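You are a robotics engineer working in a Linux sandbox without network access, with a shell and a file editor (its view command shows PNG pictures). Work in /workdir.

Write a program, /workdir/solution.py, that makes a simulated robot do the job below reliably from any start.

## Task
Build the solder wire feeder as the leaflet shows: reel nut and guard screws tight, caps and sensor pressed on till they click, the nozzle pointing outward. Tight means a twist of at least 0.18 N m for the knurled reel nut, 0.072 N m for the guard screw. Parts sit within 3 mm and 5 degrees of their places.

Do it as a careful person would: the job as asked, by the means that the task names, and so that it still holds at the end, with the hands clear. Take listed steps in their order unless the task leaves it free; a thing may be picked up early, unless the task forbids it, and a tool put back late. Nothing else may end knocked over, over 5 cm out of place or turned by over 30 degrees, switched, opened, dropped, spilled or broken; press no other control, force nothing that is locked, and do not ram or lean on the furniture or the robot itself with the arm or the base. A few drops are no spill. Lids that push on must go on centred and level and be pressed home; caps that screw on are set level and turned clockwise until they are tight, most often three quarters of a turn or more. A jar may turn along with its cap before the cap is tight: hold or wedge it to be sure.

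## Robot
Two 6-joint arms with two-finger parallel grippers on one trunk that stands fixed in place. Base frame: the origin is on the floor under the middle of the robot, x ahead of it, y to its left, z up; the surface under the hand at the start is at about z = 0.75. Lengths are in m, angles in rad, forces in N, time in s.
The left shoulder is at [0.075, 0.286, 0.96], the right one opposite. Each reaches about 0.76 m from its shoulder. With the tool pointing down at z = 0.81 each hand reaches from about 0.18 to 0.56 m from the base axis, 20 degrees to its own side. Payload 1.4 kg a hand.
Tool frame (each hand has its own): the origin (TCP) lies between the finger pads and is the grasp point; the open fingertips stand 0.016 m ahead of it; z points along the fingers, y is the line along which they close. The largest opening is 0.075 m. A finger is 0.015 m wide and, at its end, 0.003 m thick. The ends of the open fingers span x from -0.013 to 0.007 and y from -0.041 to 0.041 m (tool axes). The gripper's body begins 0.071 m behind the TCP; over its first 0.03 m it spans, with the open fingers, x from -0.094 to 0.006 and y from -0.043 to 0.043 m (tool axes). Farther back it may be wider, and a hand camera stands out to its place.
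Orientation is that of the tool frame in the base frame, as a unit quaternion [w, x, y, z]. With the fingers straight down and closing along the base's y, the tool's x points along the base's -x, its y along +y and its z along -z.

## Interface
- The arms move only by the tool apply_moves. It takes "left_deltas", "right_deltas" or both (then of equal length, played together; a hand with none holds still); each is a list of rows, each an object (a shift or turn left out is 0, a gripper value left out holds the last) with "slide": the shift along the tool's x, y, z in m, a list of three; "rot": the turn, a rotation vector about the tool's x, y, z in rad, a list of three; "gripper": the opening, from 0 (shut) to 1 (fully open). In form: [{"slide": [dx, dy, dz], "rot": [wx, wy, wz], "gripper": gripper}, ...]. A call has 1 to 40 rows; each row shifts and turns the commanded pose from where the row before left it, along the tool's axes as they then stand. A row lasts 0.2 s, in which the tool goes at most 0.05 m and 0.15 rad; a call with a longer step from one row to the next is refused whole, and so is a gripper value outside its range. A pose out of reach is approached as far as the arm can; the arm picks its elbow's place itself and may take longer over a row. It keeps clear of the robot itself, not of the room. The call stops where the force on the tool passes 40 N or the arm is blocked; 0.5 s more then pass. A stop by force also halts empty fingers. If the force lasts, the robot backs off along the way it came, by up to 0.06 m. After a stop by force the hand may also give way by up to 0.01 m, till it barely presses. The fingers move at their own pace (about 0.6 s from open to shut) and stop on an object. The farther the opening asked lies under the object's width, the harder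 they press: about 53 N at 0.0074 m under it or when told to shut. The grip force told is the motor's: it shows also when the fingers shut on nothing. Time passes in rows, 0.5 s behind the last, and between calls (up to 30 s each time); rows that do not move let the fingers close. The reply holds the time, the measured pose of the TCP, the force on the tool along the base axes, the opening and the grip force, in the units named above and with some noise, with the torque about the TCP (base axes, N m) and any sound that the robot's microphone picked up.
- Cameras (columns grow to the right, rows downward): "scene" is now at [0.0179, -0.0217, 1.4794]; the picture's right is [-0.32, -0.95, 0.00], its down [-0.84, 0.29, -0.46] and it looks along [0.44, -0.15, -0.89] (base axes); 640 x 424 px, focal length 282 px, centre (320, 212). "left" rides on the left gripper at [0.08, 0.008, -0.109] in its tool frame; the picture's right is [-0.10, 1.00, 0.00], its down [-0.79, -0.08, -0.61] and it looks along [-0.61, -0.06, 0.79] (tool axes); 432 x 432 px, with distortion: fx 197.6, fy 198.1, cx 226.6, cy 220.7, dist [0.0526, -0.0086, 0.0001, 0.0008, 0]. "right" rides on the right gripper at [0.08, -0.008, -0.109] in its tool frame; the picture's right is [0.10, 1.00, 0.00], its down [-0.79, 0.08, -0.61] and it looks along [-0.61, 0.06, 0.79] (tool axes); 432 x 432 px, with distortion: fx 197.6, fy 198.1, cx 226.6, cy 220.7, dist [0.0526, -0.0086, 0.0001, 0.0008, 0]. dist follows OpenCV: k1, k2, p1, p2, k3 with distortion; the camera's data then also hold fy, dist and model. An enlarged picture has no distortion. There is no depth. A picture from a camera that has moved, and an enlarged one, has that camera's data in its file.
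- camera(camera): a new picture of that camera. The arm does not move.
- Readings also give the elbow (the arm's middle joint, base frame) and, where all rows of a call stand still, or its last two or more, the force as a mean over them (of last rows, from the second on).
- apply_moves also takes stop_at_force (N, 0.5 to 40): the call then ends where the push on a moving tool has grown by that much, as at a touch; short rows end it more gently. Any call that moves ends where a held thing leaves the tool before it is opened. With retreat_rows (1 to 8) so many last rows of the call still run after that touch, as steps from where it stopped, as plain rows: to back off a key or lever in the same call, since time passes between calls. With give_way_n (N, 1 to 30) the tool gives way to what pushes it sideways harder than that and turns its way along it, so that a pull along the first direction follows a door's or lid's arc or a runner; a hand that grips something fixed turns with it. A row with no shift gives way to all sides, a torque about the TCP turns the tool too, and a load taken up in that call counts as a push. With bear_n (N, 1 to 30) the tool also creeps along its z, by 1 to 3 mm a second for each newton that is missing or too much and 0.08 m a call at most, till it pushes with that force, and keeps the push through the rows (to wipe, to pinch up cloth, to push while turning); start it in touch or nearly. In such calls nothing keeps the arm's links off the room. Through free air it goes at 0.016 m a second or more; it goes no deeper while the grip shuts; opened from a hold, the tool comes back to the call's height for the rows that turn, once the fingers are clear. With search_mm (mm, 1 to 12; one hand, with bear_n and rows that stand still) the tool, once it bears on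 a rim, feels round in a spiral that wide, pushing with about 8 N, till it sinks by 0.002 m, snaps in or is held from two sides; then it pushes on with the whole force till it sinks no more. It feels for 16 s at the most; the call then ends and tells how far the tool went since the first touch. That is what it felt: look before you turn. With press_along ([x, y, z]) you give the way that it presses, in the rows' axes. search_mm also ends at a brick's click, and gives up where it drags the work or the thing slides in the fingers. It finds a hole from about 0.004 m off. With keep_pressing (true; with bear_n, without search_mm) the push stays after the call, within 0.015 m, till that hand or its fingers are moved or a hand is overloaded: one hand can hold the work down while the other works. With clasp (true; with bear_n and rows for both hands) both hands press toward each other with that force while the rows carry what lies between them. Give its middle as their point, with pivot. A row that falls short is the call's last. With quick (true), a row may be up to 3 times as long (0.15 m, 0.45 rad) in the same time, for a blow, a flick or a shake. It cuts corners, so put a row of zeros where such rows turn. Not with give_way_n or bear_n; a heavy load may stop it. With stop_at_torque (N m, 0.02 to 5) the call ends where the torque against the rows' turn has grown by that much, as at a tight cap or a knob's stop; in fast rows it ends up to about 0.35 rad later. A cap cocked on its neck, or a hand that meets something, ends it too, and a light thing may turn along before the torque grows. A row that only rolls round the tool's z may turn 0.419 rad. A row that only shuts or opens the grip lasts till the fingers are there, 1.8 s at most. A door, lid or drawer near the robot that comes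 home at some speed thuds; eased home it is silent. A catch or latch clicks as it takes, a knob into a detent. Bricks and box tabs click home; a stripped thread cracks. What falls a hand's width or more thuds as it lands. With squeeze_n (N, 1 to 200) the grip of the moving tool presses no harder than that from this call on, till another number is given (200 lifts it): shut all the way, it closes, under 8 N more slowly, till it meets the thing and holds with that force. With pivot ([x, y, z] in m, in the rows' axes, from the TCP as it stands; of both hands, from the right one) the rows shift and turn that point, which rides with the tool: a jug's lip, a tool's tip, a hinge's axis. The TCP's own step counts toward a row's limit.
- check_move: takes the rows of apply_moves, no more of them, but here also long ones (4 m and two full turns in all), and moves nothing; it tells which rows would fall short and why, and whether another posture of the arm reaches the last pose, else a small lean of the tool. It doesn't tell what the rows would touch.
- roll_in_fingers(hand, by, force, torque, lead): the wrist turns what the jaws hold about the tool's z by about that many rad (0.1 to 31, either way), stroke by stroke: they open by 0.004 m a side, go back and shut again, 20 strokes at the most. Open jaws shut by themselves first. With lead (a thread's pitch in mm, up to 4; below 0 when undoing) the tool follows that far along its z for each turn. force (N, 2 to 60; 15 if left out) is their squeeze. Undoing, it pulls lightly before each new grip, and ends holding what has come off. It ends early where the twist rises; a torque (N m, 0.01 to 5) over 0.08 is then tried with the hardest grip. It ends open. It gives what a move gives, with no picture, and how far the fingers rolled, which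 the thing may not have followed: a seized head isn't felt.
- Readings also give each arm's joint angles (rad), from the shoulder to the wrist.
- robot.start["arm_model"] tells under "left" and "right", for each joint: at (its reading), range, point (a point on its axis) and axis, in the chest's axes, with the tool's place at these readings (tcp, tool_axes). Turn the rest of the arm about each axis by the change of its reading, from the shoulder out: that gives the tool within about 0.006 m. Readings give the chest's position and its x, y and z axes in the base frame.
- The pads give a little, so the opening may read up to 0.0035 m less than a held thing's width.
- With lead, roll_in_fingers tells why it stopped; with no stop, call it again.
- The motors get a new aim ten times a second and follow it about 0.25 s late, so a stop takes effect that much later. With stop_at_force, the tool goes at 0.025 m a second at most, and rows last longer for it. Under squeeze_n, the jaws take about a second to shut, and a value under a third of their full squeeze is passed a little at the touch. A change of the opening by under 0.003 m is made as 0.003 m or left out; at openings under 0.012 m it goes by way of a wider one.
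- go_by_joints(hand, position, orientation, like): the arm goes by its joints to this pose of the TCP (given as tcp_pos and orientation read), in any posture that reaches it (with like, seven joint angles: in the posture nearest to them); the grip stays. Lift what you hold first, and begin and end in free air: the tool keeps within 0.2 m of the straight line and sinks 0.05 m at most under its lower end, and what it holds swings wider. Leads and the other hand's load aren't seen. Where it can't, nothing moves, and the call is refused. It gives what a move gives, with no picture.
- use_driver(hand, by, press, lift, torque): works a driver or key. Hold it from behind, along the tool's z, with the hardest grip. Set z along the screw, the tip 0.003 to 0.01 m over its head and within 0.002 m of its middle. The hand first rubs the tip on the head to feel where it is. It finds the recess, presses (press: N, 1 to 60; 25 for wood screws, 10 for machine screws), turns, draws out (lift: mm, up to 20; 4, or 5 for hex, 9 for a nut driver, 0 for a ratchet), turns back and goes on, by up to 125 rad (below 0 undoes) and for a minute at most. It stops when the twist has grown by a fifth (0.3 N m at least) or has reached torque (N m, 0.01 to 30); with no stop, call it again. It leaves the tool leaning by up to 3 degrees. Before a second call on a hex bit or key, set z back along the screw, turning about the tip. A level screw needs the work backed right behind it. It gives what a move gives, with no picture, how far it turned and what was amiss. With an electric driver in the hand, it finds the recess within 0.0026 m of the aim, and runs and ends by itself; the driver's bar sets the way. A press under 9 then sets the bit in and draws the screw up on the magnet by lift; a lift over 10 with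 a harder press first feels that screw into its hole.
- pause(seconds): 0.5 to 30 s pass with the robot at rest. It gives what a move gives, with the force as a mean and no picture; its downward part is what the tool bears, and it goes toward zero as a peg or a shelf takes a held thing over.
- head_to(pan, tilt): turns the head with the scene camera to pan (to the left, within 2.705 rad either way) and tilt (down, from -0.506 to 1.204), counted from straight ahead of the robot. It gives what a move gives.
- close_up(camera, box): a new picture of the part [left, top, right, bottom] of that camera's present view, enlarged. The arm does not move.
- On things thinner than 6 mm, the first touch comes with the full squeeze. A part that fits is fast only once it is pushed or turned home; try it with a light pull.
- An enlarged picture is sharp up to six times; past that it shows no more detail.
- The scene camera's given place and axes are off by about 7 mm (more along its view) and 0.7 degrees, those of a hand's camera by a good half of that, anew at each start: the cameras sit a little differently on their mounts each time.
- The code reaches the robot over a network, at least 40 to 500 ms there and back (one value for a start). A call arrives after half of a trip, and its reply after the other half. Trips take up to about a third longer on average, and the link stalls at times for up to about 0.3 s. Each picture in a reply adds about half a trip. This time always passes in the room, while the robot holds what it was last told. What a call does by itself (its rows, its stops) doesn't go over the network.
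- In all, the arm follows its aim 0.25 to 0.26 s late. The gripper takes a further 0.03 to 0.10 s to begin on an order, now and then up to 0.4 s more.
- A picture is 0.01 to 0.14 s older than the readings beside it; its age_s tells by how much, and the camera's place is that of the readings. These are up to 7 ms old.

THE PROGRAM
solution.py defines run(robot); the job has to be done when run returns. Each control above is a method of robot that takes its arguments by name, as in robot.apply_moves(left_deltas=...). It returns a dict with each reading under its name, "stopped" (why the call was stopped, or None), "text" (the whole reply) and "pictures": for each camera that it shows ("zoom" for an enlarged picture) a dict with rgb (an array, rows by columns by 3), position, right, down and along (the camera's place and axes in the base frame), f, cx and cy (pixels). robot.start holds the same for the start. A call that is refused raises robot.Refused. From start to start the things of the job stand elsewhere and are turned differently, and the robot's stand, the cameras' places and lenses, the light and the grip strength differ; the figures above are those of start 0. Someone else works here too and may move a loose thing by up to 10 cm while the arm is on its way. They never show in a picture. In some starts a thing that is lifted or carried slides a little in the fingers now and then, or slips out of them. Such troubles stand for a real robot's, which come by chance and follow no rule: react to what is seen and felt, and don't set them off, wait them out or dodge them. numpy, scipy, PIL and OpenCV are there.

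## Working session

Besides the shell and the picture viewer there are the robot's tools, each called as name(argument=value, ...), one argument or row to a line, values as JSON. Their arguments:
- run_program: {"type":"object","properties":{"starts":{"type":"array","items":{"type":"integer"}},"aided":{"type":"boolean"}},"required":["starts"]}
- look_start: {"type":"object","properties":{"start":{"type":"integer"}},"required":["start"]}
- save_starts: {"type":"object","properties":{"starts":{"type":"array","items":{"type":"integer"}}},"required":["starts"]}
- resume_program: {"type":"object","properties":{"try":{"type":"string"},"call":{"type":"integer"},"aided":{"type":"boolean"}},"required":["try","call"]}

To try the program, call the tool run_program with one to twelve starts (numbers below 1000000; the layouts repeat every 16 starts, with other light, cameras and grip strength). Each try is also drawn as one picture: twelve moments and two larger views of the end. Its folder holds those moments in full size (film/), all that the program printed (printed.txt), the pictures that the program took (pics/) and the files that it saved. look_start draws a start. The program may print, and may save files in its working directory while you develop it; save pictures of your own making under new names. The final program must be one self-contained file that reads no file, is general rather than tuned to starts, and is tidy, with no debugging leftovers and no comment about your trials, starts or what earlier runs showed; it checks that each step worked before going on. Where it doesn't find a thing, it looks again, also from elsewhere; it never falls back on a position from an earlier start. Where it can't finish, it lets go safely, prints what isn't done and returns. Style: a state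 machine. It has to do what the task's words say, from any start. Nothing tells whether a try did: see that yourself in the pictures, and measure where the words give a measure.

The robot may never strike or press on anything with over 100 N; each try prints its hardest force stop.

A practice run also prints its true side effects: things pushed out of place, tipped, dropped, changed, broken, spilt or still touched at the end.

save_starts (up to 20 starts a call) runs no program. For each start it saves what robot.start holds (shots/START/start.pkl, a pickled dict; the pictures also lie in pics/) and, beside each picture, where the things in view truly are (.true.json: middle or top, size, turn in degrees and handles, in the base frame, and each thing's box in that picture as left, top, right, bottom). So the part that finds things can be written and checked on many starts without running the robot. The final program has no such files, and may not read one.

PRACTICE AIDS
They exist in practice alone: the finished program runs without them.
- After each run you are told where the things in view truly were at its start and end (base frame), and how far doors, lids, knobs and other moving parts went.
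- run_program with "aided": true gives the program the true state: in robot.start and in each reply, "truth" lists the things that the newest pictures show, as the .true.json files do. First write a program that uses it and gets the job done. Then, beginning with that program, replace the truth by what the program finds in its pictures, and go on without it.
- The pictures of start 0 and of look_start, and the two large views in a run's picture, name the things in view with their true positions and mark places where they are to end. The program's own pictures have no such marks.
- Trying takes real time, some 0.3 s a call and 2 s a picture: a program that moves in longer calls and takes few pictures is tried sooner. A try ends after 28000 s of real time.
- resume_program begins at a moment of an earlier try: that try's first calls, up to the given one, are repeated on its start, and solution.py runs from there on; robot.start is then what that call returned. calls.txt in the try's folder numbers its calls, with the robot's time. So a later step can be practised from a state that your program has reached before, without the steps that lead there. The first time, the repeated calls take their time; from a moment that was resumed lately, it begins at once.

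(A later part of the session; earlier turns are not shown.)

run_program(
  starts=[49,50,58,60],
)

```text
start 49: the program ran to its end; ended at 888 s after 372 calls; force stops 0; side effects: sf inlet is still touched; picture: runs/021_start49/film.png
truly, at the start (base frame, m): feeder chassis middle [0.465, -0.18, 0.806], turned 81.0 degrees; brake disc middle [0.677, -0.137, 0.754], turned 67.0 degrees; solder wire reel middle [0.686, 0.119, 0.768], turned -75.0 degrees; reel collar middle [0.35, -0.238, 0.755], turned -167.0 degrees; drive roller middle [0.367, -0.494, 0.756], turned -8.0 degrees; pinch roller middle [0.53, -0.524, 0.756], turned -30.0 degrees; inlet guide middle [0.639, -0.248, 0.764], turned -133.0 degrees; outlet nozzle middle [0.592, -0.033, 0.764], turned -91.0 degrees; roller guard middle [0.435, -0.414, 0.754], turned -90.0 degrees; knurled reel nut middle [0.402, -0.016, 0.757], turned 50.0 degrees; roller cap middle [0.575, -0.54, 0.755], turned -172.0 degrees; roller cap middle [0.72, -0.204, 0.755], turned 130.0 degrees; wire sensor middle [0.459, 0.102, 0.758], turned -141.0 degrees; guard screw middle [0.422, -0.348, 0.753], turned 155.0 degrees; electric cross screwdriver middle [0.664, -0.42, 0.909], turned -90.0 degrees; way bar (green end pushed in: it drives in; red: o middle [0.659, -0.42, 0.858], slid to 0.005 (shut -0.005, open 0.005)
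truly, at the end (base frame, m): feeder chassis middle [0.465, -0.18, 0.806], turned 81.0 degrees; brake disc middle [0.677, -0.137, 0.754], turned 67.0 degrees; solder wire reel middle [0.686, 0.119, 0.768], turned -75.0 degrees; reel collar middle [0.35, -0.238, 0.755], turned -167.0 degrees; drive roller middle [0.459, -0.133, 0.806], turned 20.0 degrees; pinch roller middle [0.484, -0.137, 0.806], turned -112.0 degrees; inlet guide middle [0.378, -0.094, 0.787], turned 157.0 degrees; outlet nozzle middle [0.592, -0.033, 0.764], turned -91.0 degrees; roller guard middle [0.435, -0.414, 0.754], turned -90.0 degrees; knurled reel nut middle [0.402, -0.016, 0.757], turned 50.0 degrees; roller cap middle [0.484, -0.137, 0.817], turned -120.0 degrees; roller cap middle [0.459, -0.133, 0.817], turned 107.0 degrees; wire sensor middle [0.461, -0.204, 0.807], turned 82.0 degrees; guard screw middle [0.422, -0.348, 0.753], turned 155.0 degrees; electric cross screwdriver shaft middle [0.665, -0.42, 0.805], turned to -0.0 degrees (shut 0.0, open 360.0); way bar (green end pushed in: it drives in; red: o middle [0.659, -0.42, 0.858], slid to 0.005 (shut -0.005, open 0.005)
truly, parts that move: way bar (green end pushed in: it drives in; red: o slides from -5 (shut) to 5 (open) mm: 5 at the start, 5 to 5 on the way, 5 at the end; electric cross screwdriver shaft turns from 0 (shut) to 360 (open) degrees: -0 at the start, -0 to -0 on the way, -0 at the end
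["the inlet guide can't be put down"] left 12 calls 372 sim 888s real 1670s

start 50: the program ran to its end; ended at 1424 s after 724 calls; force stops 1, the hardest at 40 N; side effects: none; picture: runs/021_start50/film.png
truly, at the start (base frame, m): feeder chassis middle [0.41, -0.144, 0.806], turned -88.0 degrees; brake disc middle [0.234, 0.043, 0.754], turned 33.0 degrees; solder wire reel middle [0.534, -0.147, 0.768], turned 125.0 degrees; reel collar middle [0.303, -0.09, 0.755], turned -42.0 degrees; drive roller middle [0.513, -0.031, 0.756], turned 23.0 degrees; pinch roller middle [0.505, -0.236, 0.756], turned 152.0 degrees; inlet guide middle [0.454, 0.026, 0.764], turned 178.0 degrees; outlet nozzle middle [0.487, 0.081, 0.764], turned -131.0 degrees; roller guard middle [0.31, -0.419, 0.754], turned 0.0 degrees; knurled reel nut middle [0.338, 0.279, 0.757], turned 46.0 degrees; roller cap middle [0.295, 0.054, 0.755], turned 21.0 degrees; roller cap middle [0.232, -0.151, 0.755], turned 61.0 degrees; wire sensor middle [0.339, 0.015, 0.758], turned 70.0 degrees; guard screw middle [0.277, -0.039, 0.753], turned 7.0 degrees; guard screw middle [0.377, -0.523, 0.753], turned 53.0 degrees; cross screwdriver middle [0.515, -0.403, 0.851], turned -90.0 degrees
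truly, at the end (base frame, m): feeder chassis middle [0.409, -0.144, 0.806], turned -88.0 degrees; brake disc middle [0.407, -0.068, 0.802], turned -174.0 degrees; solder wire reel middle [0.406, -0.068, 0.824], turned 127.0 degrees; reel collar middle [0.406, -0.068, 0.847], turned -25.0 degrees; drive roller middle [0.424, -0.189, 0.806], turned 93.0 degrees; pinch roller middle [0.399, -0.19, 0.806], turned 120.0 degrees; inlet guide middle [0.41, -0.153, 0.802], turned -88.0 degrees; outlet nozzle middle [0.413, -0.239, 0.802], turned -88.0 degrees; roller guard middle [0.411, -0.19, 0.83], turned 92.0 degrees; knurled reel nut middle [0.406, -0.068, 0.859], turned 108.0 degrees; roller cap middle [0.399, -0.19, 0.817], turned -36.0 degrees; roller cap middle [0.424, -0.189, 0.817], turned 35.0 degrees; wire sensor middle [0.408, -0.12, 0.807], turned 92.0 degrees; guard screw middle [0.528, -0.202, 0.758], turned -38.0 degrees; guard screw middle [0.35, -0.161, 0.753], turned 74.0 degrees; cross screwdriver middle [0.515, -0.403, 0.851], turned -90.0 degrees
truly, parts that move: way bar (green end pushed in: it drives in; red: o slides from -5 (shut) to 5 (open) mm: 5 at the start, 5 to 5 on the way, 5 at the end; electric cross screwdriver shaft turns from 0 (shut) to 360 (open) degrees: -140.1 at the start, -80917.4 to -140.1 on the way, -80917.4 at the end
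["the guard screw can't be gripped to turn it", "the guard screw can't be gripped to turn it"] left 0 calls 724 sim 1424s real 2886s

start 58: the program ran to its end; ended at 1602 s after 647 calls; force stops 1, the hardest at 40 N; side effects: sf nut on the floor; picture: runs/021_start58/film.png
truly, at the start (base frame, m): feeder chassis middle [0.461, -0.128, 0.806], turned 31.0 degrees; brake disc middle [0.217, 0.102, 0.754], turned -153.0 degrees; solder wire reel middle [0.355, 0.103, 0.768], turned -87.0 degrees; reel collar middle [0.569, 0.156, 0.755], turned 58.0 degrees; drive roller middle [0.279, -0.316, 0.756], turned -176.0 degrees; pinch roller middle [0.305, -0.199, 0.756], turned -53.0 degrees; inlet guide middle [0.291, -0.02, 0.764], turned -88.0 degrees; outlet nozzle middle [0.487, 0.13, 0.764], turned -71.0 degrees; roller guard middle [0.282, -0.413, 0.754], turned 139.0 degrees; knurled reel nut middle [0.474, 0.002, 0.757], turned 84.0 degrees; roller cap middle [0.3, -0.489, 0.755], turned 168.0 degrees; roller cap middle [0.217, -0.29, 0.755], turned -17.0 degrees; wire sensor middle [0.304, 0.234, 0.758], turned 104.0 degrees; guard screw middle [0.356, -0.435, 0.753], turned -83.0 degrees; guard screw middle [0.349, -0.262, 0.753], turned 170.0 degrees; electric cross screwdriver middle [0.514, -0.32, 0.909], turned -90.0 degrees
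truly, at the end (base frame, m): feeder chassis middle [0.46, -0.128, 0.806], turned 31.0 degrees; brake disc middle [0.395, -0.167, 0.802], turned 0.0 degrees; solder wire reel middle [0.395, -0.167, 0.824], turned 77.0 degrees; reel collar middle [0.395, -0.167, 0.847], turned 13.0 degrees; inlet guide middle [0.469, -0.123, 0.802], turned -149.0 degrees; outlet nozzle middle [0.543, -0.08, 0.802], turned 31.0 degrees; roller guard middle [0.5, -0.105, 0.83], turned 30.0 degrees; knurled reel nut middle [1.228, 1.508, 0.014], turned -109.0 degrees; wire sensor middle [0.44, -0.141, 0.807], turned 30.0 degrees; cross screwdriver middle [0.515, -0.403, 0.851], turned -90.0 degrees; electric cross screwdriver middle [0.514, -0.317, 0.909], turned -104.0 degrees; way bar (green end pushed in: it drives in; red: o middle [0.51, -0.317, 0.858], slid to 0.005 (shut -0.005, open 0.005); electric cross screwdriver shaft middle [0.515, -0.319, 0.805], turned to -0.0 degrees (shut 0.0, open 360.0)
truly, parts that move: way bar (green end pushed in: it drives in; red: o slides from -5 (shut) to 5 (open) mm: 5 at the start, 5 to 5 on the way, 5 at the end; electric cross screwdriver shaft turns from 0 (shut) to 360 (open) degrees: -0 at the start, -0 to -0 on the way, -0 at the end
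["the reel nut can't be gripped to turn it"] left 0 calls 647 sim 1602s real 3150s

start 60: the program ran to its end; ended at 1976 s after 929 calls; force stops 0; side effects: none; picture: runs/021_start60/film.png
truly, at the start (base frame, m): feeder chassis middle [0.418, -0.284, 0.806], turned 176.0 degrees; brake disc middle [0.519, -0.168, 0.754], turned 90.0 degrees; solder wire reel middle [0.619, -0.19, 0.768], turned -25.0 degrees; reel collar middle [0.441, 0.008, 0.755], turned 12.0 degrees; drive roller middle [0.443, -0.158, 0.756], turned 28.0 degrees; pinch roller middle [0.473, -0.415, 0.756], turned -47.0 degrees; inlet guide middle [0.479, 0.056, 0.764], turned -114.0 degrees; outlet nozzle middle [0.361, 0.036, 0.764], turned 34.0 degrees; roller guard middle [0.437, -0.544, 0.754], turned 169.0 degrees; knurled reel nut middle [0.357, -0.105, 0.757], turned -54.0 degrees; roller cap middle [0.414, -0.207, 0.755], turned -90.0 degrees; roller cap middle [0.341, -0.194, 0.755], turned 63.0 degrees; wire sensor middle [0.437, -0.068, 0.758], turned -120.0 degrees; guard screw middle [0.375, -0.547, 0.753], turned -144.0 degrees; electric cross screwdriver middle [0.614, -0.42, 0.909], turned -90.0 degrees; way bar (green end pushed in: it drives in; red: o middle [0.609, -0.42, 0.858], slid to 0.005 (shut -0.005, open 0.005)
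truly, at the end (base frame, m): feeder chassis middle [0.418, -0.285, 0.806], turned 176.0 degrees; solder wire reel middle [0.494, -0.29, 0.824], turned -43.0 degrees; reel collar middle [0.495, -0.29, 0.847], turned -82.0 degrees; drive roller middle [0.371, -0.294, 0.806], turned -124.0 degrees; pinch roller middle [0.373, -0.269, 0.806], turned 40.0 degrees; inlet guide middle [0.408, -0.284, 0.802], turned 176.0 degrees; outlet nozzle middle [0.323, -0.278, 0.802], turned 176.0 degrees; roller guard middle [0.373, -0.282, 0.83], turned -4.0 degrees; knurled reel nut middle [0.527, -0.327, 0.81], turned 10.0 degrees; roller cap middle [0.373, -0.269, 0.817], turned 132.0 degrees; roller cap middle [0.372, -0.294, 0.817], turned 120.0 degrees; wire sensor middle [0.442, -0.286, 0.807], turned -3.0 degrees; guard screw middle [0.37, -0.317, 0.83], turned -102.0 degrees
truly, parts that move: way bar (green end pushed in: it drives in; red: o slides from -5 (shut) to 5 (open) mm: 5 at the start, 5 to 5 on the way, 5 at the end; electric cross screwdriver shaft turns from 0 (shut) to 360 (open) degrees: -0 at the start, -0 to -0 on the way, -0 at the end
["the guard screw can't be gripped to turn it", "the reel nut can't be gripped to turn it"] left 0 calls 929 sim 1976s real 3634s
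```

```bash
cd /workdir && cut -c1-190 runs/021_start49/log.txt | grep -v "^\[[0-9]* [0-9]*s\]   at " | head -330
```

```text
[0 0s] BEGIN 
[6 4s] SURVEY 
[16 4s] CALIBRATE 
[18 17s]    chassis right 0.64 2336 [ 6.5 -0.1  1.4] [ 0.1  0.3 -2.5]
[20 22s]    chassis right 0.89 2392 [-1.1 11.5 -3. ] [-1.1 -3.1 -0.1]
[22 29s]    chassis right 0.89 2390 [-5.4 -1.6  0.9] [ 0.4 -1.  -0.2]
[25 40s]    chassis left 0.93 1943 [ 5.9 -3.9 10.5] [-1.8 -2.8 -0.5]
[27 44s]    chassis left 0.89 1995 [ 3.   1.3 -2.4] [ 0.7 -0.2 -0.5]
[29 49s]    chassis left 0.90 2265 [-0.8  0.4  1.3] [-0.4 -0.4 -0.2]
[29 49s] TAKE_STOCK 
[29 49s]    stock 14 missing []
[29 49s] SEARCH 
[29 49s]    stock 14 missing []
[29 49s] PICK pinch roller [ 526.7 -526.8  747.4] cost 0.4 right tilt 0>0 mount
[32 88s]    lying pinch roller 0.92 [-4.2 -0.3  3.6] [-0.1 -0.   0. ]
[37 94s] HOVER 
[39 99s]    held pinch roller 0.86 w22.7 [-2.8  0.8 -0.2] [-0.1 -0.2 -0. ]
[40 99s]    chassis right 0.93 1941 [2.2 2.4 1.2] [-0.2 -0.2 -0. ]
[40 99s] INSERT 
[48 110s] CHECK 
[49 110s]    chassis right 0.90 2105 [0.6 1.2 1.3] [-0.  -0.2  0. ]
[50 110s]    seated 1.00 [0.2 0.3 0. ] [ 0.3 -0.7  0.4]
[50 110s] PICK drive roller [ 363.4 -499.5  747. ] cost 0.2 right tilt 10>10 mount
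[52 116s]    lying drive roller 0.98 [-2.9  0.5 -2.4] [-0.4  0.4  6. ]
[59 125s] HOVER 
[61 129s]    held drive roller 0.98 w22.7 [ 0.5  0.8 -1. ] [ 0.5  1.  -0.8]
[62 129s]    chassis right 0.91 1660 [ 1.3 -0.5  0.3] [-0.1 -0.2 -0.3]
[62 129s] INSERT 
[69 140s] CHECK 
[70 140s]    chassis right 0.91 1818 [0.6 0.5 1. ] [-0.1 -0.3 -0.1]
[71 140s]    seated 0.98 [ 0.6 -0.1 -0.7] [ 0.3  1.3 -0.5]
[71 140s] PICK roller cap [ 570.4 -541.6  748.2] cost 1.1 right tilt 28>28 mount
[73 148s]    lying roller cap 0.87 [-1.7 -1.5 -0.3] [-0.4  0.1 -0. ]
[78 154s] HOVER 
[80 160s]    held roller cap 0.98 w11.9 [-0.2 -0.1  0.4] [ 0.1 -0.1 -0.1]
[81 160s]    chassis right 0.90 1806 [0.  0.6 1.1] [-0.2 -0.2 -0.1]
[81 160s] INSERT 
[84 167s]    apply_moves {'bear_n': 12} -> heard: snap
[87 170s] CHECK 
[88 170s]    chassis right 0.89 1725 [ 0.9 -0.3  1.5] [-0.1 -0.3 -0.2]
[89 170s]    seated 0.84 [-0.2 -0.1 -0.1] [-0.   0.1  0. ]
[89 170s] PICK roller cap [ 711.  -203.   748.2] cost 1.8 right tilt 44>44 mount
[91 176s]    lying roller cap 0.94 [ 5.3 -1.2  1.3] [-0.1 -0.1  0. ]
[95 181s] HOVER 
[97 185s]    held roller cap 0.99 w11.7 [-1.4  1.   1.7] [ 0.  0. -0.]
[98 185s]    chassis right 0.87 1433 [-0.1 -0.6  1.8] [-0.1  0.2 -0.4]
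[98 185s] INSERT 
[102 192s]    settle 4 True [ 0.2 -0.1 -0.1] [-0.  -0.1  0.1]
[104 195s]    apply_moves {'bear_n': 12} -> heard: snap
[107 198s] CHECK 
[108 198s]    chassis right 0.86 1477 [ 0.2 -0.7  1.7] [-0.   0.2 -0.5]
[109 198s]    seated 0.88 [-0.2  0.1 -0.2] [-0.   0.2 -0.2]
[109 198s] PICK sensor [439.5  93.1 755.9] cost 4.7 left tilt -30>44 stage [370. -90.]
[112 209s]    lying sensor 0.81 [-2.5  1.3  0.7] [ 0.   0.7 -0.8]
[118 217s] STAGE 
[120 223s]    held sensor 0.78 w27.1 [-0.5  0.9 -0.7] [-0.2  0.3 -0.4]
[122 228s] put [-1.4  1.   0.6] [-0.2  0.4 -0. ] [-4.8  4.7 10.3]
[125 232s] PICK sensor [370.  -90.  750.6] cost 0.2 right tilt 0>0 mount
[128 241s]    lying sensor 0.74 [-1.1  6.5  1. ] [ 0.4 -0.3 -0.7]
[135 252s] HOVER 
[137 256s]    held sensor 0.75 w27.3 [-3.  -1.  -0.2] [ 0.3 -0.2  0.1]
[138 256s]    chassis right 0.93 1377 [-1.7  0.8 -1.3] [-0.3  0.1  0.3]
[138 256s] REPLAN 
[138 256s] HOVER 
[140 260s]    held sensor 0.80 w27.3 [ 2.  -0.8 -0.2] [ 0.3 -0.1  0. ]
[141 260s]    chassis right 0.98 1337 [-0.6 -0.1 -0.6] [-0.3 -0.   0.2]
[141 260s] INSERT 
[150 275s] HOVER 
[152 276s]    held sensor 0.74 w27.3 [ 1.6 -0.8  0.4] [ 0.1 -0.  -0. ]
[153 276s]    chassis right 0.95 1338 [-0.2  0.  -0.6] [-0.3 -0.   0.2]
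[153 276s] INSERT 
[157 284s]    settle 4 True [-0.4 -0.9 -2.1] [0.1 0.1 0.1]
[159 302s]    apply_moves {'bear_n': 9, 'search_mm': 3} -> the right tool went since the first touch: [0.0001, 0.0002, 0.0002]
[164 310s] HOVER 
[166 312s]    held sensor 0.75 w27.3 [ 1.3 -0.9  0.1] [-0.  -0.1  0. ]
[167 312s]    chassis right 0.97 1378 [-0.5  1.2 -0.4] [-0.1 -0.   0.2]
[167 312s] INSERT 
[171 319s]    settle 4 True [ 0.4  1.8 -2.8] [ 0.5 -0.2  0.2]
[178 329s] SET_ASIDE 
[178 329s] STAGE 
[180 333s]    held sensor 0.73 w27.3 [ 2.1 -0.7  0.3] [ 0.1  0.  -0.1]
[182 338s] put [ 2.  -1.7  0.5] [-0.  -0.5 -0.1] [0.4 0.3 6.1]
[185 341s] PICK sensor [370.  -90.  750.6] cost 0.2 right tilt 0>0 mount
[187 342s]    lying sensor 0.77 [ 2.7 -2.6  2.2] [ 0.3 -0.3  0.4]
[191 350s] HOVER 
[193 353s]    held sensor 0.76 w27.3 [ 0.6 -1.   1. ] [ 0.6 -0.1 -0.1]
[194 353s]    chassis right 0.95 1373 [-0.4  0.6 -0.9] [-0.2  0.   0.2]
[194 353s] INSERT 
[198 360s]    settle 4 True [-0.1  0.1 -0.7] [-0.1 -0.   0.1]
[202 366s]    apply_moves {'bear_n': 18} -> heard: snap
[205 370s] CHECK 
[206 370s]    chassis right 0.95 1399 [-0.3 -0.7  0.2] [-0.1  0.   0. ]
[207 370s]    seated 0.81 [0.2 0.1 0.6] [ 0.1 -0.3  0.5]
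[207 370s] PICK inlet guide [ 632.  -248.6  747.8] cost 1.4 right tilt 28>28 mount
[209 376s]    lying inlet guide 0.64 [3.7 2.2 3.7] [-0.4  0.2 -1.7]
[213 382s]    settle 3 False [ 3.3 -0.   3.2] [ 0.  -0.7  0. ]
[213 382s] MISS 
[216 386s] PICK inlet guide [ 635.6 -246.5  751.5] cost 3.0 right tilt 27>28 mount
[218 388s]    lying inlet guide 0.32 [-5.9 -7.  -1.4] [ 0.2 -0.1 -1.3]
[218 388s]    lying inlet guide 0.37 [-1.7 -2.5 -0.4] [  -0.    -0.  -133.2]
[218 388s]    lying inlet guide 0.30 [-8.9 -5.9  0.1] [   0.    -0.  -133.6]
[218 388s]    lying inlet guide 0.33 [-6.4 -7.5 -0.6] [ 0.  -0.1 46.4]
[218 388s] SURVEY 
[229 398s] TAKE_STOCK 
[229 398s]    stock 9 missing []
[229 398s] SEARCH 
[229 398s]    stock 9 missing []
[229 398s] PICK inlet guide [ 613.  -266.7  756.6] cost 0.4 right tilt 41>0 SNATCH 0
[231 435s]    lying inlet guide 0.94 [ 3.1 -0.4  0.4] [-0.7 -0.3 -2.9]
[237 443s] SET_ASIDE 
[237 443s] STAGE 
[239 448s]    held inlet guide 0.96 w20.9 [ 0.4 -0.6  0.3] [-0.1  0.2 -0. ]
[241 452s] put [3.3 2.5 0.4] [ 0.8 -0.7  0.2] [-3.3 -4.9 10.4]
[244 455s] PICK inlet guide [ 363.  -102.1  757.6] cost 0.4 right tilt 14>0 SNATCH 0
[246 471s]    lying inlet guide 0.88 [4.1 0.3 0.4] [  -0.9   -0.8 -179.9]
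[246 471s] PICK inlet guide [381.1 -77.5 757.9] cost 0.4 right tilt 35>0 SNATCH 1
[248 496s]    lying inlet guide 0.91 [ 1.  -0.9  0.4] [-0.3  0.  -0.3]
[255 506s] SET_ASIDE 
[255 506s] STAGE 
[257 507s]    held inlet guide 0.95 w20.9 [ 0.2 -0.4  1.1] [ 0.6 -0.8 -0.2]
[259 511s] put [2.4 2.4 0.5] [ 0.6 -0.7  0.1] [-4.5 -2.9 11. ]
[262 514s] PICK inlet guide [377.  -77.9 757.6] cost 0.3 right tilt 16>0 SNATCH 0
[264 536s]    lying inlet guide 0.89 [ 2.   2.  -0.1] [-0.5 -0.1  0.2]
[271 546s] SET_ASIDE 
[271 546s] STAGE 
[273 547s]    held inlet guide 0.90 w20.9 [ 0.2 -0.5  0.5] [-0.1 -0.1 -0. ]
[275 551s] put [ 2.  -0.3  0.2] [ 0.  -0.4 -0.3] [-3.  -2.5  5.5]
[278 555s] PICK inlet guide [377.  -77.9 757.6] cost 0.3 right tilt 16>0 SNATCH 0
[280 578s]    lying inlet guide 0.89 [ 2.1 -1.8  0.2] [ -0.2   0.9 179.8]
[280 578s] PICK inlet guide [ 365.  -103.9  757.9] cost 0.4 right tilt 44>0 SNATCH 0
[282 598s]    lying inlet guide 0.87 [ 0.8 -0.3  0.2] [ 0.1  0.1 -0.2]
[289 608s] SET_ASIDE 
[289 608s] STAGE 
[291 609s]    held inlet guide 0.94 w20.9 [ 1.7 -0.7 -0. ] [-0.1 -0.2  0.1]
[293 614s] put [ 0.8 -0.8  0.2] [ 0.2  0.1 -0.2] [-7.8 -8.3 20.6]
[296 617s] PICK inlet guide [ 363.  -102.1  757.6] cost 0.4 right tilt 14>0 SNATCH 0
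[298 635s]    lying inlet guide 0.88 [ 2.4 -2.7  0.3] [-0.5  0.6  0.3]
[304 643s] SET_ASIDE 
[304 643s] STAGE 
[306 645s]    held inlet guide 0.93 w20.9 [ 0.3 -0.9  1.1] [ 0.2 -0.1 -0. ]
[308 649s] put [-0.7 -0.3 -0.7] [0.4 0.2 0.2] [-1.7  0.2  5.6]
[311 653s] PICK inlet guide [ 363.  -102.1  757.6] cost 0.4 right tilt 14>0 SNATCH 0
[313 671s]    lying inlet guide 0.89 [ 0.6 -2.1  1.1] [-0.4  0.5 -0.1]
[319 680s] SET_ASIDE 
[319 680s] STAGE 
[321 681s]    held inlet guide 0.92 w20.9 [-0.1  0.1  1.3] [ 0.3  0.4 -0.5]
[323 686s] put [-1.6 -0.6 -0.3] [0.  0.3 0.1] [-0.7  0.2  7.7]
[326 689s] PICK inlet guide [ 363.  -102.1  757.6] cost 0.4 right tilt 14>0 SNATCH 0
[328 708s]    lying inlet guide 0.87 [-0.6 -1.7  0.9] [  -0.9   -0.6 -179.5]
[328 708s] PICK inlet guide [376.3 -79.5 758.4] cost 0.4 right tilt 20>0 SNATCH 0
[330 732s]    lying inlet guide 0.89 [ 0.4  0.7 -0.8] [  0.2   0.8 179.6]
[330 732s] PICK inlet guide [ 362.8 -103.1  757.8] cost 0.4 right tilt 21>0 SNATCH 0
[332 753s]    lying inlet guide 0.90 [-1.3  1.6 -0.6] [0.2 0.3 0.4]
[338 762s] SET_ASIDE 
[338 762s] STAGE 
[340 764s]    held inlet guide 0.93 w20.9 [ 0.9 -0.2  1. ] [-0.3  0.6  0.3]
[342 768s] put [-1.6 -0.1  0.2] [0.5 0.4 0. ] [-2.  -0.7  7.1]
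[345 772s] PICK inlet guide [359.3 -99.  757.6] cost 0.4 right tilt 21>0 SNATCH 0
[347 795s]    lying inlet guide 0.90 [-2.3 -0.9  0.1] [-0.3  0.1 -0.2]
[353 804s] SET_ASIDE 
[353 804s] STAGE 
[355 805s]    held inlet guide 0.92 w20.9 [ 0.5 -0.   0.5] [0.  0.4 0.1]
[357 809s] put [ 0.4 -0.2  0.3] [-0.   0.3 -0.3] [ 0.7 -0.3  5.1]
[360 813s] PICK inlet guide [359.3 -99.  757.6] cost 0.4 right tilt 21>0 SNATCH 0
[362 832s]    lying inlet guide 0.90 [-0.5 -0.5  0.5] [  0.3   0.5 179.7]
[362 832s] PICK inlet guide [380.2 -81.5 758.1] cost 0.3 right tilt 16>0 SNATCH 0
[364 855s]    lying inlet guide 0.95 [ 0.  -0.1 -0.7] [  0.    0.8 179.9]
[364 855s] PICK inlet guide [358.7 -99.5 757.4] cost 0.4 right tilt 21>0 SNATCH 0
[366 879s]    lying inlet guide 0.91 [ 0.8 -1.2  0.6] [-0.2  0.3 -0.2]
[372 888s] SET_ASIDE 
[372 888s] TROUBLE the inlet guide can't be put down
[372 888s] GIVE_UP 
[372 888s] SET_ASIDE 
[372 888s] REPORT 
[372 888s] Stopped: the inlet guide can't be put down. Not done: fit the inlet guide, fit the nozzle, fit the guard, fit the guard screw, fit the guard screw, tighten the guard screw, tighte
```

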